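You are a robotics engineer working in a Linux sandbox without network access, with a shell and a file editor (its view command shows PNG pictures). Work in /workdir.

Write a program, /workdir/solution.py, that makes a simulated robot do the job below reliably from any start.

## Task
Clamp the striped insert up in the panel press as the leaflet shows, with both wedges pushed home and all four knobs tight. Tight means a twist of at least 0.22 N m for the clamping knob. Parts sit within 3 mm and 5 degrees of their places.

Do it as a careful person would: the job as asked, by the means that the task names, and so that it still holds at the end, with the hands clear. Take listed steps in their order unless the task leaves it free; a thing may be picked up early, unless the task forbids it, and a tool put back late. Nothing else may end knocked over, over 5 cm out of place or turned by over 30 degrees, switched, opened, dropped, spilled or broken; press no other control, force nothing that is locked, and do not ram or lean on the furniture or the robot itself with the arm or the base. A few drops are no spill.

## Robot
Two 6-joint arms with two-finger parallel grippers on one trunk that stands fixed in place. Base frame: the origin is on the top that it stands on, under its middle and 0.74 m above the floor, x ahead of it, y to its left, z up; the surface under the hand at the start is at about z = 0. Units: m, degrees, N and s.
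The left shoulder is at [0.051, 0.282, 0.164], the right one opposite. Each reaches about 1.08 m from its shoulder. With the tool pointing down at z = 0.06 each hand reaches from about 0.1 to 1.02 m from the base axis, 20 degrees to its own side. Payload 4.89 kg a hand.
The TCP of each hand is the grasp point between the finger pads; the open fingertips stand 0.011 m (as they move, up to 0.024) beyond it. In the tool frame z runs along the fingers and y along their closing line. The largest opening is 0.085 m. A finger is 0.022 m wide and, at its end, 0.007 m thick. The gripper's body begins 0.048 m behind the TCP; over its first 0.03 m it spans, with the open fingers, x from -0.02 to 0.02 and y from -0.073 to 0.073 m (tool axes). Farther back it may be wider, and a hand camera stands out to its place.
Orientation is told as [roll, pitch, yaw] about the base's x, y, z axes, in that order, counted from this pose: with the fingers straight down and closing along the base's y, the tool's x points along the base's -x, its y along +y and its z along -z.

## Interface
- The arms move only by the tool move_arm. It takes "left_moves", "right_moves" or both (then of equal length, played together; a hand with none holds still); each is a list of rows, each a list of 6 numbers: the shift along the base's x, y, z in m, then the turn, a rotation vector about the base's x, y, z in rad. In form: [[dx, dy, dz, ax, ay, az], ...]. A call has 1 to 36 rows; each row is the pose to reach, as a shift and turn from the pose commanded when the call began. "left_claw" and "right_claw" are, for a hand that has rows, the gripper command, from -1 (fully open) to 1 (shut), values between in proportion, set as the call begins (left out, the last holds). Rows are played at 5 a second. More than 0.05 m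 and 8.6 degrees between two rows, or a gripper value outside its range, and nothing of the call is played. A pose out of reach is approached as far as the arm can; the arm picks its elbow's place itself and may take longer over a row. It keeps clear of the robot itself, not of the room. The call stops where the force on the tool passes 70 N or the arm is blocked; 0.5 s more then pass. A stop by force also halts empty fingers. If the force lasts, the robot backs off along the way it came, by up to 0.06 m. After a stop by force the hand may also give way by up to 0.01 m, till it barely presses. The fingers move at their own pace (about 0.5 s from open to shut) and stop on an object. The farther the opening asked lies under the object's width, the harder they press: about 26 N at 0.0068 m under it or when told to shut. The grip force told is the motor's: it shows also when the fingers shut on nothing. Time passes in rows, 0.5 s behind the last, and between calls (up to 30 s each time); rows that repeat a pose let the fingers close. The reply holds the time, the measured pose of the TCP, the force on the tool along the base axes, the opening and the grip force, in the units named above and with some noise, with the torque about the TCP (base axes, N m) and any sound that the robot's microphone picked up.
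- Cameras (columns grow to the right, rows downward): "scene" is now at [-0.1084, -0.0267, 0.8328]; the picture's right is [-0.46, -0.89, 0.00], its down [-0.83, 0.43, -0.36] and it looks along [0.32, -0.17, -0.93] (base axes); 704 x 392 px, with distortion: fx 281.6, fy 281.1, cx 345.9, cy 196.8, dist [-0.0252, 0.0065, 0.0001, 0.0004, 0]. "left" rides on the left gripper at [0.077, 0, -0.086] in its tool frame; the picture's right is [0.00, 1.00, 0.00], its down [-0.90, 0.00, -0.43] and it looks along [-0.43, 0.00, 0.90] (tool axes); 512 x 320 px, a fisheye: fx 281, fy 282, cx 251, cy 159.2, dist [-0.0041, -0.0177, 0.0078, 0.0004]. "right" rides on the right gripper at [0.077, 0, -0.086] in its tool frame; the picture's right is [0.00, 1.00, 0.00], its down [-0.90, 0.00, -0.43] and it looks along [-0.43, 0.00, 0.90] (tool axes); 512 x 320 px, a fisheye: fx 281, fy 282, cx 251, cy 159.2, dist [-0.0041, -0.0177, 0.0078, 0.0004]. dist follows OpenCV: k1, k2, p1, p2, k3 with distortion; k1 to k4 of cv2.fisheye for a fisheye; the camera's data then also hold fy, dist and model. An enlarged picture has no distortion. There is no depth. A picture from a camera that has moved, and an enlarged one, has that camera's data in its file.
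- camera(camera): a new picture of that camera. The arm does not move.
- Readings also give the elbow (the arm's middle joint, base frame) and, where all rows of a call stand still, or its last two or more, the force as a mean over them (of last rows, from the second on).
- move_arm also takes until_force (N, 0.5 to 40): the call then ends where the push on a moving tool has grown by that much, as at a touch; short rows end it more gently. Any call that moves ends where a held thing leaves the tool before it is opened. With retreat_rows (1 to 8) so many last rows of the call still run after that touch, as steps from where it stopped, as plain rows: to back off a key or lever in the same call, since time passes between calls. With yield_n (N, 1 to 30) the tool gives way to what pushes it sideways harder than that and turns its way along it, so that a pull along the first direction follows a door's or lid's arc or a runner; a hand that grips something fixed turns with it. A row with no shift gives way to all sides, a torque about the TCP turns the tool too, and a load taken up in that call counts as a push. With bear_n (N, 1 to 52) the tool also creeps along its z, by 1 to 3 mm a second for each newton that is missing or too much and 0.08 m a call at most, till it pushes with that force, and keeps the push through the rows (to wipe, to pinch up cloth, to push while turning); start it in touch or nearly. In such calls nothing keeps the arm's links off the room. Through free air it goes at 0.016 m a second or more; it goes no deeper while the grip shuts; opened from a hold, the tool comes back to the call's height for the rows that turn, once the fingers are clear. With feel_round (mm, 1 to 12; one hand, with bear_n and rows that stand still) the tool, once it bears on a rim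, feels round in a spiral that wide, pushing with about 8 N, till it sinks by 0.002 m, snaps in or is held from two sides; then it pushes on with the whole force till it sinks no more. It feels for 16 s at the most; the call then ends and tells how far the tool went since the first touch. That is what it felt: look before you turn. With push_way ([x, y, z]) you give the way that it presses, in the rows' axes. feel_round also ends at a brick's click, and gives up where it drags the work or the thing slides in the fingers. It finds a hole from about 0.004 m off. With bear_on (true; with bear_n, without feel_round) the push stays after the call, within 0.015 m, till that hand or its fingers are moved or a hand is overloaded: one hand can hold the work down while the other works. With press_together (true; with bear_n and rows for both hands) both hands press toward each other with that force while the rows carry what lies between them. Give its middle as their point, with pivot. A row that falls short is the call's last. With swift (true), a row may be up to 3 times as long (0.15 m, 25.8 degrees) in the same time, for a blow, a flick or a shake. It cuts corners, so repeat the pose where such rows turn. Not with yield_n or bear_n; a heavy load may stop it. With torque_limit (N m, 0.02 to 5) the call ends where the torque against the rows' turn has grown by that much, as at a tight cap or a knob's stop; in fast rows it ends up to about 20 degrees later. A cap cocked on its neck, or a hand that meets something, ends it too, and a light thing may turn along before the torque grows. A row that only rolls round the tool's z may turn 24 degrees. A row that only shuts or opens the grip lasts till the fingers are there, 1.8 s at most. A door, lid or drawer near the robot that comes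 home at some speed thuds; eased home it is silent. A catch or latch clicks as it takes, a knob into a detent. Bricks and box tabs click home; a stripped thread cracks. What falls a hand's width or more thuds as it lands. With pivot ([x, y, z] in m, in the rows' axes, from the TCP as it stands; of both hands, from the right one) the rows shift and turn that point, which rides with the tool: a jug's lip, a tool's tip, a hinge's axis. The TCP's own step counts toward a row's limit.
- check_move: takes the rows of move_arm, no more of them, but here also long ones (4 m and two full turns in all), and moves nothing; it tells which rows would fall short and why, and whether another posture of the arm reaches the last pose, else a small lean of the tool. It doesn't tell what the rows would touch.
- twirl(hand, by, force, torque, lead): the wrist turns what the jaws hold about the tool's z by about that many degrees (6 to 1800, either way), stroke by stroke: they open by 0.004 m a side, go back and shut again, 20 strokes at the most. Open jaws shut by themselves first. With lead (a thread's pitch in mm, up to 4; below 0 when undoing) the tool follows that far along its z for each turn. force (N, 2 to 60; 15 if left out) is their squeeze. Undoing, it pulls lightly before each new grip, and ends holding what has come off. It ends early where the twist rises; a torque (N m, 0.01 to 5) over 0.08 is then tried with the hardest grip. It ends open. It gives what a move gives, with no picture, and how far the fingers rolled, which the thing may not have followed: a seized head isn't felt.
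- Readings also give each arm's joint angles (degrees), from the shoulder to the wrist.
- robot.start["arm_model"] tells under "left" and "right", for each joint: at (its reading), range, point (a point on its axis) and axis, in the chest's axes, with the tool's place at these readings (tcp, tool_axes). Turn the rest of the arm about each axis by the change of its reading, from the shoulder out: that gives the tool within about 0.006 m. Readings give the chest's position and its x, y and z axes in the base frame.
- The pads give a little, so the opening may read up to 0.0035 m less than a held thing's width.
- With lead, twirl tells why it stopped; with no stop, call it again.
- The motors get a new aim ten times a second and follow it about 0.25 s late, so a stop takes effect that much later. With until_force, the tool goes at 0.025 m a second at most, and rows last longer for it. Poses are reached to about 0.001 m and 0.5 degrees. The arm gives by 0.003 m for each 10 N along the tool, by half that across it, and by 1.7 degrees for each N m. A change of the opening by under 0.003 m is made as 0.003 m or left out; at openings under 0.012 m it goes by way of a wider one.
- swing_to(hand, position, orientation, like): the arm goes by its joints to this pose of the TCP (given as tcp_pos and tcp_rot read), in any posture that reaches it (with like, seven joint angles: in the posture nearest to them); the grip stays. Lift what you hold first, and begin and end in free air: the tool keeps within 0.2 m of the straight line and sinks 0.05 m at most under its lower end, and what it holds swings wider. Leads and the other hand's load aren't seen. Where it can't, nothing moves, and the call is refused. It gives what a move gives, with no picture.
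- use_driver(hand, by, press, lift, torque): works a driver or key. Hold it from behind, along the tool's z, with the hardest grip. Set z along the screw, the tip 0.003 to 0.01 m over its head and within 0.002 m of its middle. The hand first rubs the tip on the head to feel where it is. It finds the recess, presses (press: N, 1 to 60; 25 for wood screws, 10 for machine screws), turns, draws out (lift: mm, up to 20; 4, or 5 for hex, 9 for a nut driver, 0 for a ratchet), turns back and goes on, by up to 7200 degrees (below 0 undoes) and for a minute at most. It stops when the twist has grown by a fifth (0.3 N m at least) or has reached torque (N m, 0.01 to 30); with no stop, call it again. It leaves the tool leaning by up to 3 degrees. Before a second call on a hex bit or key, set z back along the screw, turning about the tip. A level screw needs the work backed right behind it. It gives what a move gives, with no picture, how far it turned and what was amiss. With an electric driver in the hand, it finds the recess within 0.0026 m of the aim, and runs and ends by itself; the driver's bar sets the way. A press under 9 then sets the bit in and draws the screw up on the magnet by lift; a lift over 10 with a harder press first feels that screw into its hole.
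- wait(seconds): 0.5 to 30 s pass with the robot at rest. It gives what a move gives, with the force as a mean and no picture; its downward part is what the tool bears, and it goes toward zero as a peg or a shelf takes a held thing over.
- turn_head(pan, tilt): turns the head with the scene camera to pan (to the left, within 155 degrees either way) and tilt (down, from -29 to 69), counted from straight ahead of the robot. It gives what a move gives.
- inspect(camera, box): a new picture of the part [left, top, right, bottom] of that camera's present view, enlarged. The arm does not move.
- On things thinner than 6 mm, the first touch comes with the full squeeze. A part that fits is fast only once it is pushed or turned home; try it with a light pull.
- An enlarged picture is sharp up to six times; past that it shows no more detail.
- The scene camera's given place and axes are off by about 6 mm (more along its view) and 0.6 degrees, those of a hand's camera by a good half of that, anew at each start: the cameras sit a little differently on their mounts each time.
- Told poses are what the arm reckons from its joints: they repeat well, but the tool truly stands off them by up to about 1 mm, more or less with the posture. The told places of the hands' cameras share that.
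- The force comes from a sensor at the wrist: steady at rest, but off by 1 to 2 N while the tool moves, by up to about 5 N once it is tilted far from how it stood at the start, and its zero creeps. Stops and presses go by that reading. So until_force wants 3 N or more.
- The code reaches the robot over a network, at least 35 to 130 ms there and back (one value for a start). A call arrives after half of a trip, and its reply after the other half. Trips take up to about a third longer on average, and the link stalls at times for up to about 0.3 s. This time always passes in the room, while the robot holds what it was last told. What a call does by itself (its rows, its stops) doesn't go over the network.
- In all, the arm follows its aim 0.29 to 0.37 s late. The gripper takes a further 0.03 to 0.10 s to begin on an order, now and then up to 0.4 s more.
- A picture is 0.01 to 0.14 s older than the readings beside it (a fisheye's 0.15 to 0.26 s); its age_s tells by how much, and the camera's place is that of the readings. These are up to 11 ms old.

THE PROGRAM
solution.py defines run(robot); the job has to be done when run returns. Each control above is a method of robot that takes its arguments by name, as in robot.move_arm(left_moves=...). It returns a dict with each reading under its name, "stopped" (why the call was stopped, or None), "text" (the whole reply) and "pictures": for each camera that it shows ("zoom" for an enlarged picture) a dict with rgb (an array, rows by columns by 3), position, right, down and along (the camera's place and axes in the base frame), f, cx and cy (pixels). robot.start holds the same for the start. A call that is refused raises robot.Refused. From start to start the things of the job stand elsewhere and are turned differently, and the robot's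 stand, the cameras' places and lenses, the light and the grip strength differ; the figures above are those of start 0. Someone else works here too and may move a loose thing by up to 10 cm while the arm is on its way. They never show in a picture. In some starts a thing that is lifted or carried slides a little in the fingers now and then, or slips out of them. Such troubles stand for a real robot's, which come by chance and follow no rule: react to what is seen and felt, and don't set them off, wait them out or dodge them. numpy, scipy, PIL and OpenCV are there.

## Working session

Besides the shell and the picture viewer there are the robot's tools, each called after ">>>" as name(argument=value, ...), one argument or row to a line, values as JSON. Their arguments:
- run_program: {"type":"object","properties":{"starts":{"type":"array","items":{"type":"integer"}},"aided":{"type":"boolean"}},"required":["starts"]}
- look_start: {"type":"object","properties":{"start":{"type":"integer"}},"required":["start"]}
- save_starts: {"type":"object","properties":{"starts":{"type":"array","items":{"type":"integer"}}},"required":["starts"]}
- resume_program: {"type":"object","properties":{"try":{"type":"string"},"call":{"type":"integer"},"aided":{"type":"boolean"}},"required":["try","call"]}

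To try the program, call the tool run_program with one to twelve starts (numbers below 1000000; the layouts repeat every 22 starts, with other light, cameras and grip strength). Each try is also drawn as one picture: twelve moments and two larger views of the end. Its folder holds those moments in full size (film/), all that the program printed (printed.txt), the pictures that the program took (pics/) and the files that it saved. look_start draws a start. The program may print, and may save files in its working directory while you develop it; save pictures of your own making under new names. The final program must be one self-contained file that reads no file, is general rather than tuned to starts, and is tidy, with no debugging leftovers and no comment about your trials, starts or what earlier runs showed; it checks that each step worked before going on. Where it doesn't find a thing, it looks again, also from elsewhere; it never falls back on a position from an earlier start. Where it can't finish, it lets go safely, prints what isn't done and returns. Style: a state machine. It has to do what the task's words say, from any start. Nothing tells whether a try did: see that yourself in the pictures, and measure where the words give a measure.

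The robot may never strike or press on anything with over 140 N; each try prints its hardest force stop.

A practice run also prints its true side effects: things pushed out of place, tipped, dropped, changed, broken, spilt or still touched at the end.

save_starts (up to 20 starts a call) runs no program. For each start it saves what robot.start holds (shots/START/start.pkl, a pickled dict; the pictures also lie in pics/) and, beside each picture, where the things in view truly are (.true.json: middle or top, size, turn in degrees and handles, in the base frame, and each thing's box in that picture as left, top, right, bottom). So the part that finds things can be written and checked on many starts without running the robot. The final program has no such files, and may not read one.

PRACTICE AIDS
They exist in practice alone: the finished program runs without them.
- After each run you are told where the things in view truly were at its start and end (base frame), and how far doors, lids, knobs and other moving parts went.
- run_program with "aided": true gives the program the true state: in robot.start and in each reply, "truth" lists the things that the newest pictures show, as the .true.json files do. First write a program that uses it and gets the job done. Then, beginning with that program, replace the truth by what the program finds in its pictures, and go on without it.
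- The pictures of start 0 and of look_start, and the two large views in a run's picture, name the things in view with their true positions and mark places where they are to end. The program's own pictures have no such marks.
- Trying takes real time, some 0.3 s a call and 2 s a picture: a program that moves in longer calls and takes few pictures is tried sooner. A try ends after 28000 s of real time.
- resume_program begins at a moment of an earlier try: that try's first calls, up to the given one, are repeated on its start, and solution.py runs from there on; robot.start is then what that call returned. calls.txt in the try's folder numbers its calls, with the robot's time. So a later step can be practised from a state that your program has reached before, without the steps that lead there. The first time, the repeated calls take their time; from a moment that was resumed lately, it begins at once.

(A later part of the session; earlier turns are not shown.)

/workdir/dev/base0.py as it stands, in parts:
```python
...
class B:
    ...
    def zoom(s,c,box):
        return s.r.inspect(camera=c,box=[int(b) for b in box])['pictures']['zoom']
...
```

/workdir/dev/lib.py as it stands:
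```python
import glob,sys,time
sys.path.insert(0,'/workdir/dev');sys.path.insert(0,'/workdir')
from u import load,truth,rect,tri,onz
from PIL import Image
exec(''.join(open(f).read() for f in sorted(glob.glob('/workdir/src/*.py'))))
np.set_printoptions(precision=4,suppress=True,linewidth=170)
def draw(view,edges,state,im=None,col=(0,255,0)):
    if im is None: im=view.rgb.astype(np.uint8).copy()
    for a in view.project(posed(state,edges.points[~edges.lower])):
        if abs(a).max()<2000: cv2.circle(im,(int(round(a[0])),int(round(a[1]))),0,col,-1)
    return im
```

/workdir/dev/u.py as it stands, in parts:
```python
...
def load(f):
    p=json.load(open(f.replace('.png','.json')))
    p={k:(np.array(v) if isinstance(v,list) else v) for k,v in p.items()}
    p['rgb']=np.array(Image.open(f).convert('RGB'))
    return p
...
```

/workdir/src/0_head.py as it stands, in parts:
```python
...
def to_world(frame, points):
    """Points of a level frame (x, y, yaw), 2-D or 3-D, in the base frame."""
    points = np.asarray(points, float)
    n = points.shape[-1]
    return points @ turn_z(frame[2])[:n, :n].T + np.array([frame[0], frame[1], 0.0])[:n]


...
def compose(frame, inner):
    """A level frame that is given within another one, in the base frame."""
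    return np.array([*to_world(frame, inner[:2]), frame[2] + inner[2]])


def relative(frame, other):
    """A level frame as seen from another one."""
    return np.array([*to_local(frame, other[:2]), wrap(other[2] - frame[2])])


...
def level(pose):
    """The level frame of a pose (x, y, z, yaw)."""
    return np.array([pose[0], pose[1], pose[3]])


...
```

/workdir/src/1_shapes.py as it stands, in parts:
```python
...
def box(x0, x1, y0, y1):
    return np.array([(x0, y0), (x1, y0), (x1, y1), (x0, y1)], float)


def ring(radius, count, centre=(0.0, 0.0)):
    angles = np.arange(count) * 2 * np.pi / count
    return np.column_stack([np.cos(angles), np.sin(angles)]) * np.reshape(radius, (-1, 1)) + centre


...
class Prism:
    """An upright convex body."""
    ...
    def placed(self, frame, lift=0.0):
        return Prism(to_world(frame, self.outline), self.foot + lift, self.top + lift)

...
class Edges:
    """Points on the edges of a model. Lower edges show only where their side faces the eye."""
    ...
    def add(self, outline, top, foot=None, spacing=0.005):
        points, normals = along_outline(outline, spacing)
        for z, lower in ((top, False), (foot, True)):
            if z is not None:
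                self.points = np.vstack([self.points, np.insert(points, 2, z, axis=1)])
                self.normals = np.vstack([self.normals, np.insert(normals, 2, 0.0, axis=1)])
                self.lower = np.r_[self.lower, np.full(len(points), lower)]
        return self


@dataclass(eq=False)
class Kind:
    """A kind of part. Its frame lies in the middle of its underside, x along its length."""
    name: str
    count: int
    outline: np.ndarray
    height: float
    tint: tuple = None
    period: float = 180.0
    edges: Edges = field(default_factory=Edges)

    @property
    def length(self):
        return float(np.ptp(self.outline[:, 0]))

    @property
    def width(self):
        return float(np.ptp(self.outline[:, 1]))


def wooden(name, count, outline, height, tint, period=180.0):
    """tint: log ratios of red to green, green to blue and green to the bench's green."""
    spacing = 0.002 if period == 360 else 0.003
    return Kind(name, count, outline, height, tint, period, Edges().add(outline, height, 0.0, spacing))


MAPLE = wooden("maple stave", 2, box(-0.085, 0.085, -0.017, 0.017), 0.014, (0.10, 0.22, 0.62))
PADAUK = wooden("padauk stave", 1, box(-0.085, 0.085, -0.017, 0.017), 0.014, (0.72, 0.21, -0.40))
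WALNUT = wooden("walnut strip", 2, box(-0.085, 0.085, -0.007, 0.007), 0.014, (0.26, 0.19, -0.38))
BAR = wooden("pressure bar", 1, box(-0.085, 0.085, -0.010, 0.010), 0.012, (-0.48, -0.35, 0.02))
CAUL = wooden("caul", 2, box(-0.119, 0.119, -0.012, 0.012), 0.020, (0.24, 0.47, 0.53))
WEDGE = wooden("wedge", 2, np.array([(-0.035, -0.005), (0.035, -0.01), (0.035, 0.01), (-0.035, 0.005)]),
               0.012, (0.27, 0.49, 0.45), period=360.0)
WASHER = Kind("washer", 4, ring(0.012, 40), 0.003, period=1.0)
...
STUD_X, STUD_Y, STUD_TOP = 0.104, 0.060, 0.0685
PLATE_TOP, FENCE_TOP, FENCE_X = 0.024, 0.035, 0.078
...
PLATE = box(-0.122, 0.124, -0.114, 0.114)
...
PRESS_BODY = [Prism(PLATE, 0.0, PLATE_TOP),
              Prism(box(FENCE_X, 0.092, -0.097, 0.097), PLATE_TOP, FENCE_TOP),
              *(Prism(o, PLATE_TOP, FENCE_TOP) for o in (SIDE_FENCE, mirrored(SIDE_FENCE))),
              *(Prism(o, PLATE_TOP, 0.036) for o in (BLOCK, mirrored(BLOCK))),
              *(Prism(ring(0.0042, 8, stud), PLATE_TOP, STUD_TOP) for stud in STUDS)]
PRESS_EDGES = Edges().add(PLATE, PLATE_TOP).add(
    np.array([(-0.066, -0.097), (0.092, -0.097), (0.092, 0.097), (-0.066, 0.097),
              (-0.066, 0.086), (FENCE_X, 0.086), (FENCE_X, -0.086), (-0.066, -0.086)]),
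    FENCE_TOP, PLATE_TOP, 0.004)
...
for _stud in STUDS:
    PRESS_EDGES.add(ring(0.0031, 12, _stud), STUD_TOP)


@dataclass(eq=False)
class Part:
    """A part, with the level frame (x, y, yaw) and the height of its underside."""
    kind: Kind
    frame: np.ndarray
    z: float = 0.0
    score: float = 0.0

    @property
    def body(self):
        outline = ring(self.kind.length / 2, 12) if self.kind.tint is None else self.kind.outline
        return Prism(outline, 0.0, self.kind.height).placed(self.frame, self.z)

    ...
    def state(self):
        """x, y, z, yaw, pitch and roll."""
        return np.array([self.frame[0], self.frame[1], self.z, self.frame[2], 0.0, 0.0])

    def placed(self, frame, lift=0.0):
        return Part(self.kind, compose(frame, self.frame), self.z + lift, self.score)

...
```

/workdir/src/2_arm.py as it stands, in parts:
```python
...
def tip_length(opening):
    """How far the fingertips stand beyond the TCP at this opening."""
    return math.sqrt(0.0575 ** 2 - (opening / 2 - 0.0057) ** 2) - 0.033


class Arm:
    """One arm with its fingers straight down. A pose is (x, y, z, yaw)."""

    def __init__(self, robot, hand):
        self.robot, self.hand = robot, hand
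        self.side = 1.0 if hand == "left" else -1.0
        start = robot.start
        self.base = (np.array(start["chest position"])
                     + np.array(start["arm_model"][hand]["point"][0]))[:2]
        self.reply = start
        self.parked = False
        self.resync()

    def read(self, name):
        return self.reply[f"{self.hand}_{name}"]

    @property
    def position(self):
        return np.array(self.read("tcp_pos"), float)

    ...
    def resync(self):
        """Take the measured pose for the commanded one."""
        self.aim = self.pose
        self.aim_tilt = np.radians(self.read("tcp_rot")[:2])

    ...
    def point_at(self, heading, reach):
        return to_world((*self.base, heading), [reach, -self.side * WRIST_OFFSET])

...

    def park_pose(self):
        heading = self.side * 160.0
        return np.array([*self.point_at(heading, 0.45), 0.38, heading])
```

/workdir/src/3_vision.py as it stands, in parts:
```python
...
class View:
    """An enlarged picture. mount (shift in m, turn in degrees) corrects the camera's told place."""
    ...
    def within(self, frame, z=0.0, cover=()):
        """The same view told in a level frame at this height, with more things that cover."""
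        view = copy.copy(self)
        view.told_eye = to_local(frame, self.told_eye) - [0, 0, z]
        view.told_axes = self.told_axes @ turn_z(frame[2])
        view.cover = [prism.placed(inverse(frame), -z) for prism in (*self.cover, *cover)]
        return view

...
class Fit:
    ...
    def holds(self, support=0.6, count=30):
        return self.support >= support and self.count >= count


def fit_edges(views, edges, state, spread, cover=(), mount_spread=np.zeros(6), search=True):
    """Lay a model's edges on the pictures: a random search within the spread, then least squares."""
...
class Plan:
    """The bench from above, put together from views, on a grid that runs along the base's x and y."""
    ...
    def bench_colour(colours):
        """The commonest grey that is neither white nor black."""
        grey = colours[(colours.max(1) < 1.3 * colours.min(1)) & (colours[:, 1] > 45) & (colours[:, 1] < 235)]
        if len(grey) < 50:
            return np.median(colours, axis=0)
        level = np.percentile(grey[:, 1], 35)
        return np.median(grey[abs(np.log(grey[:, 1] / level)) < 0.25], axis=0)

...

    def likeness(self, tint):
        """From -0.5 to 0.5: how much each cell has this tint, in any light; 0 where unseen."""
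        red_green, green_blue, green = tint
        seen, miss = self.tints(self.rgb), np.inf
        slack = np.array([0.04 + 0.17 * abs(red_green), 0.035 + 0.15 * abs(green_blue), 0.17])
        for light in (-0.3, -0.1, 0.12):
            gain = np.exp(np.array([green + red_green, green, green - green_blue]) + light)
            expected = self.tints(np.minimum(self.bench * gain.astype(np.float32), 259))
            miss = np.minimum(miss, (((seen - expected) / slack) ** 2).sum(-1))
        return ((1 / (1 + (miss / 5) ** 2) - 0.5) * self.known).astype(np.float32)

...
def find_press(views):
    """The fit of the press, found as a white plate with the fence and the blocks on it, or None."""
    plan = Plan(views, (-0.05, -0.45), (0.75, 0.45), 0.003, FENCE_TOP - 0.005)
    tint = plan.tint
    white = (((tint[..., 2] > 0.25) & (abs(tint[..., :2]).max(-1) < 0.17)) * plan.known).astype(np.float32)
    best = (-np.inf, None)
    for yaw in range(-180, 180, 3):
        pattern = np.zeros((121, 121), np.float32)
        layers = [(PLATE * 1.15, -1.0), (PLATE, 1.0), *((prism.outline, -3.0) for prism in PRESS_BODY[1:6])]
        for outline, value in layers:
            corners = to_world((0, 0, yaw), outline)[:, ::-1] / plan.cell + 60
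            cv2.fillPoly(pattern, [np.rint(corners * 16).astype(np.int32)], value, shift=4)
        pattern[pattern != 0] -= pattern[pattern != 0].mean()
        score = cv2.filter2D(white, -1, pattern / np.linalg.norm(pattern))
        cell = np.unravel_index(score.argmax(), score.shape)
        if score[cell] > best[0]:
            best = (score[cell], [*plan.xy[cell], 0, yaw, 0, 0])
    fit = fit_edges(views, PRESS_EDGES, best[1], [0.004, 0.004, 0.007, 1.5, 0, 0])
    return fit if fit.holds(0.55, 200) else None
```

View /tmp/m1.png

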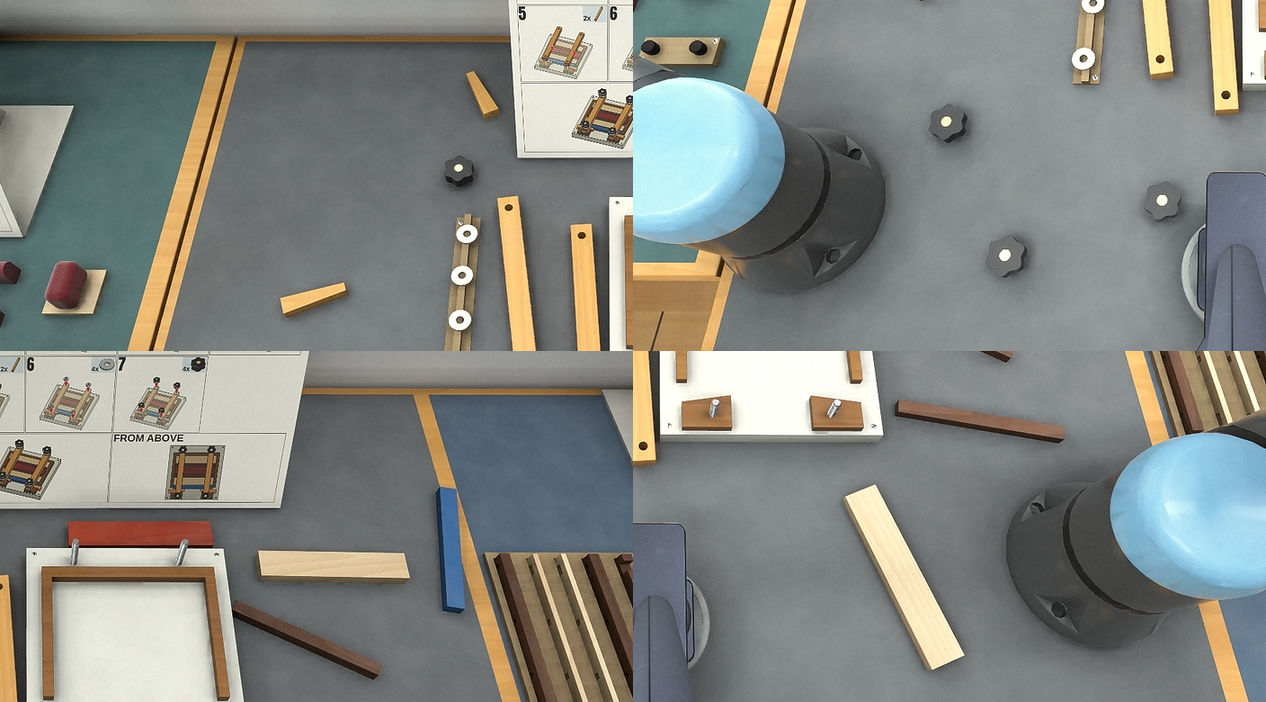

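```bash
cd /workdir && python3 - <<'EOF'
p='src/2_arm.py'; s=open(p).read()
s=s.replace('''class Arm:
''','''def hand_boxes(opening):
    """The hand in its level frame as boxes: x from, x to, |y| from, |y| to, underside over the TCP."""
    half, tip = opening / 2, -tip_length(opening)
    return np.array([(-0.011, 0.011, half, half + 0.007, tip),
                     (-0.011, 0.011, half, half + 0.013, tip + 0.007),
                     (-0.0195, 0.0195, half, half + 0.019, tip + 0.030),
                     (-0.0195, 0.0195, half, half + 0.032, tip + 0.040),
                     (-0.020, 0.020, 0.0, 0.060 + 0.3 * half, 0.048),
                     (-0.103, 0.040, 0.0, 0.022, 0.070),
                     (-0.040, 0.040, 0.0, 0.045, 0.078),
                     (-0.050, 0.050, 0.0, 0.050, 0.130)])


class Arm:
''')
s=s.replace('''        self.parked = False
        self.resync()
''','''        self.parked = False
        self.resync()
        self.lens = picture = start["pictures"][hand]
        self.eye = (picture["position"] - self.position) @ self.axes
        self.eye_axes = np.array([picture[name] for name in ("right", "down", "along")]) @ self.axes
        self.mount = np.zeros(6)
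        self.press = None
''')
s=s.replace('''    def park_pose(self):
        heading = self.side * 160.0
        return np.array([*self.point_at(heading, 0.45), 0.38, heading])
''','''    def raised(self, heading, reach):
        """A pose high over everything; the heading is counted outward."""
        return np.array([*self.point_at(self.side * heading, reach), 0.38, self.side * heading])

    def look(self, points):
        """An enlarged picture from the hand's camera that takes in these points."""
        local = ((points - self.position) @ self.axes - self.eye) @ self.eye_axes.T
        off = np.hypot(local[:, 0], local[:, 1]) + 1e-9
        pixels = self.lens["f"] * local[:, :2] * (np.arctan2(off, local[:, 2]) / off)[:, None]
        pixels += self.lens["cx"], self.lens["cy"]
        size = np.array(self.lens["rgb"].shape[1::-1])
        low, high = np.clip(pixels.min(0), 0, size - 80), np.clip(pixels.max(0), 0, size)
        corners = [int(v) for v in (*low, *np.maximum(high, low + 80))]
        picture = self.robot.inspect(camera=self.hand, box=corners)["pictures"]["zoom"]
        fingers = [Prism(flip(box(*row[:4])), row[4], 0.078).placed(level(self.pose), self.position[2])
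                   for row in hand_boxes(self.width)[:5] for flip in (np.array, mirrored)]
        return View(picture, self.mount, fingers)
''')
open(p,'w').write(s)

p='src/3_vision.py'; s=open(p).read()
s=s.rstrip('\n')+'''


def find_leaflet(views, cover):
    """The level frame in the middle of the leaflet's foot, x to its back, or None."""
    plan = Plan(views, (0.1, -0.6), (0.95, 0.6), 0.003, 0.0, cover)
    half = LEAFLET_WIDTH / 2
    layers = [(box(-0.012, 0.04, -half - 0.03, half + 0.03), -1.0), (box(0.0, 0.04, -half, half), 0.5)]
    score, frame = plan.match(plan.white - 0.5 * plan.known, layers, range(-45, 46, 2))
    foot = Edges().add(box(0.0, 0.1, -half, half), 0.0)
    foot.keep(foot.normals[:, 0] < -0.5)
    fit = fit_edges([view.within(frame) for view in views], foot, np.zeros(6), [0.003, 0, 0, 1.0, 0, 0])
    return compose(frame, fit.frame) if score > 0.5 else None


'''
old=s[s.index('    tint = plan.tint\n    white'):s.index('    return fit if fit.holds(0.55, 200)')]
s=s.replace(old,'''    layers = [(PLATE * 1.15, -1.0), (PLATE, 1.0), *((prism.outline, -3.0) for prism in PRESS_BODY[1:6])]
    x, y, yaw = plan.match(plan.white, layers, range(-180, 180, 3))[1]
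    fit = fit_edges(views, PRESS_EDGES, [x, y, 0, yaw, 0, 0], [0.004, 0.004, 0.007, 1.5, 0, 0])
''')
s=s.replace('''    def likeness(self, tint):''','''    @property
    def white(self):
        tint = self.tint
        return ((tint[..., 2] > 0.25) & (abs(tint[..., :2]).max(-1) < 0.17) & self.known).astype(np.float32)

    def match(self, values, layers, yaws):
        """The best score and level frame of a pattern that is painted in layers (outline, value)."""
        half = math.ceil(np.linalg.norm(layers[0][0], axis=1).max() / self.cell)
        best = (-np.inf, None)
        for yaw in yaws:
            pattern = np.zeros((2 * half + 1, 2 * half + 1), np.float32)
            for outline, value in layers:
                corners = to_world((0, 0, yaw), outline)[:, ::-1] / self.cell + half
                cv2.fillPoly(pattern, [np.rint(corners * 16).astype(np.int32)], value, shift=4)
            pattern[pattern != 0] -= pattern[pattern != 0].mean()
            score = cv2.filter2D(values.astype(np.float32), -1, 2 * pattern / abs(pattern).sum())
            cell = np.unravel_index(score.argmax(), score.shape)
            if score[cell] > best[0]:
                best = (score[cell], np.array([*self.xy[cell], yaw]))
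        return best

    def likeness(self, tint):''')
open(p,'w').write(s)

p='src/1_shapes.py'; s=open(p).read()
s=s.replace('''        return self


@dataclass(eq=False)
class Kind''','''        return self

    def keep(self, which):
        self.points, self.normals, self.lower = self.points[which], self.normals[which], self.lower[which]


@dataclass(eq=False)
class Kind''')
s=s.replace('''    PRESS_EDGES.add(ring(0.0031, 12, _stud), STUD_TOP)
''','''    PRESS_EDGES.add(ring(0.0031, 12, _stud), STUD_TOP)

# The leaflet is an A3 card that leans back from its foot; a wall may stand close behind it.
LEAFLET_WIDTH = 0.42
LEAFLET_SHADE = Prism(box(0.0, 0.6, -LEAFLET_WIDTH / 2, LEAFLET_WIDTH / 2), 0.0, 0.03)
WALL_SHADE = Prism(box(0.19, 0.9, -1.0, 1.0), 0.0, 0.03)
LEAFLET_POINTS = np.array(
    [(0.16 * share, y, 0.25 * share) for share in np.linspace(0, 1, 50)
     for y in np.linspace(-LEAFLET_WIDTH / 2, LEAFLET_WIDTH / 2, 60)]
    + [(0.19, y, 1.0) for y in np.arange(-0.8, 0.8, 0.01)])

# The robot's camera post: its round foot, its bracket and its column.
POST = [Prism(ring(0.052, 12), 0.0, 0.02), Prism(box(-0.12, 0.073, -0.027, 0.027), 0.0, 0.107),
        Prism(box(-0.15, 0.035, -0.022, 0.022), 0.0, 0.6)]
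''')
open(p,'w').write(s)
EOF
cat > dev/t_leaf.py <<'EOF'
from lib import *
for d in sys.argv[1:]:
    V=[View(load(f)) for f in sorted(glob.glob(d+'/pics/*zoom.png'))[:4]]
    t=time.time();f=find_press(V)
    for v in V: v.mount[:3]=v.told_axes@[0,0,-f.state[2]]
    l=find_leaflet(V,[p.placed(f.frame) for p in PRESS_BODY])
    print(d[-7:],f.frame,None if l is None else relative(f.frame,l),round(time.time()-t,1))
EOF
cd dev; python3 t_leaf.py ../runs/005_start* ../runs/006_start*
```

```text
_start0 [ 0.3057 -0.074   0.3908] [ 0.3956 -0.5194 -0.0047] 2.0
_start7 [ 0.3131 -0.113  -0.1932] [ 0.5104  0.4808 -0.0639] 2.2
start11 [ 0.3001 -0.1132  0.096 ] [ 0.1959 -0.0101  1.7536] 1.4
start16 [ 0.2594 -0.0721 -0.0826] [0.1995 0.0004 0.0683] 1.5
start17 [ 0.3053 -0.1259 -0.1729] [0.1968 0.0124 0.4688] 1.1
_start2 [ 0.3092 -0.1279 -0.0571] [ 0.2    -0.0009  0.1199] 1.6
_start4 [ 0.206  -0.0669  0.2512] [ 0.4879  0.4998 -0.0426] 1.4
_start6 [ 0.2975 -0.1108  0.4944] [ 0.1985 -0.0019 -0.0428] 1.4
_start8 [ 0.2961 -0.077  -0.1688] [0.5087 0.4925 0.2274] 1.3
_start9 [ 0.2967 -0.1103  0.506 ] [ 0.2001 -0.0565 -0.6665] 1.2
```

```bash
cd /workdir/dev && cat > /tmp/w.py <<'EOF'
import sys; sys.path.insert(0,'/workdir/dev')
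from lib import *
ims=[]
for d in ['005_start0','006_start9','006_start4']:
    V=[View(load(f)) for f in sorted(glob.glob('/workdir/runs/'+d+'/pics/*zoom.png'))[:4]]
    plan=Plan(V,(0.1,-.6),(.95,.6),.003,0)
    ims.append(np.vstack([np.clip(plan.rgb,0,255)[::-1,::-1],np.repeat(plan.white[::-1,::-1,None]*255,3,2)]))
Image.fromarray(np.hstack(ims).astype('u1')).save('/tmp/m1.png')
EOF
python3 /tmp/w.py
```

```text
(no output)
```

View /tmp/m1.png

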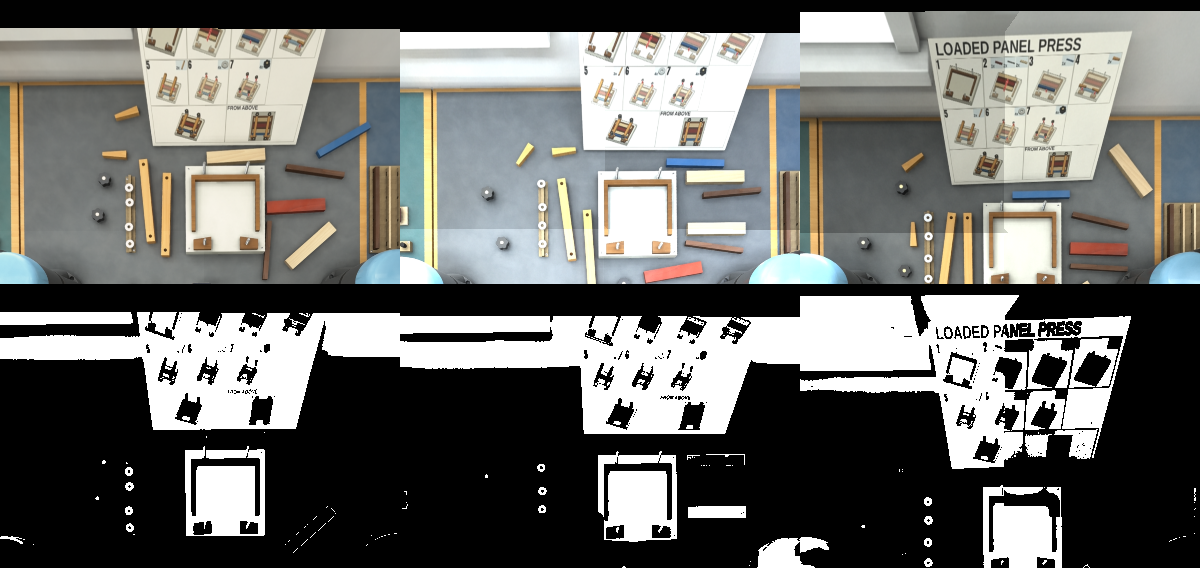

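```bash
cd /workdir && python3 - <<'EOF'
p='src/3_vision.py'; s=open(p).read()
s=s[:s.index('def find_leaflet')]+'''def find_leaflet(views, press):
    """The level frame in the middle of the leaflet's foot, x to its back, or None."""
    plan = Plan([view.within(press) for view in views], (0.13, -0.55), (0.42, 0.55), 0.003, 0.0)
    half = LEAFLET_WIDTH / 2
    layers = [(box(-0.008, 0.06, -half - 0.06, half + 0.06), -1.0), (box(0.0, 0.06, -half, half), 1.0)]
    score, frame = plan.match(plan.white, layers, range(-30, 31, 2))
    foot = Edges().add(box(0.0, 0.1, -half, half), 0.0)
    foot.keep(foot.normals[:, 0] < -0.5)
    frame = compose(press, frame)
    fit = fit_edges([view.within(frame) for view in views], foot, np.zeros(6), [0.003, 0, 0, 1.0, 0, 0])
    return compose(frame, fit.frame) if score > 0.45 else None


'''
s=s.replace("level = np.percentile(grey[:, 1], 35)\n        return np.median(grey[abs(np.log(grey[:, 1] / level)) < 0.25], axis=0)",
"shade = np.percentile(grey[:, 1], 25)\n        return np.median(grey[abs(np.log(grey[:, 1] / shade)) < 0.25], axis=0)")
s=s.replace("score = cv2.filter2D(values.astype(np.float32), -1, 2 * pattern / abs(pattern).sum())",
"score = cv2.filter2D(values, -1, 2 * pattern / abs(pattern).sum(), borderType=cv2.BORDER_CONSTANT)")
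s=s.replace("Plan(views, (-0.05, -0.45), (0.75, 0.45), 0.003, FENCE_TOP - 0.005)","Plan(views, (-0.05, -0.45), (0.7, 0.45), 0.003, FENCE_TOP - 0.005)")
open(p,'w').write(s)
EOF
sed -i 's/find_leaflet(V,\[p.placed(f.frame) for p in PRESS_BODY\])/find_leaflet(V,f.frame)/' dev/t_leaf.py; cd dev;  python3 t_leaf.py ../runs/005_start* ../runs/006_start*
```

```text
_start0 [ 0.3057 -0.074   0.3908] [ 0.1998 -0.001   0.1187] 1.2
_start7 [ 0.3131 -0.113  -0.1932] [ 0.1466 -0.001  -1.1857] 0.9
start11 [ 0.3001 -0.1132  0.096 ] [ 0.1959 -0.01    1.7645] 1.1
start16 [ 0.2594 -0.0721 -0.0826] [ 0.1995 -0.001   0.0798] 1.0
start17 [ 0.3053 -0.1259 -0.1729] [0.1968 0.014  0.4555] 0.9
_start2 [ 0.3092 -0.1279 -0.0571] [ 0.2    -0.001   0.1361] 1.2
_start4 [ 0.206  -0.0669  0.2512] [ 0.1975 -0.0011  1.8725] 1.2
_start6 [ 0.2975 -0.1108  0.4944] [ 0.1985 -0.001  -0.0523] 1.0
_start8 [ 0.2961 -0.077  -0.1688] [ 0.1978 -0.001   0.1091] 0.8
_start9 [ 0.2967 -0.1103  0.506 ] [ 0.2001 -0.058  -0.6483] 0.8
```

```bash
cd /workdir/dev && sed -i "s/\['005_start0','006_start9','006_start4'\]/['005_start7']/; s/.003,0)/.002,0)/" /tmp/w.py && python3 /tmp/w.py
```

```text
(no output)
```

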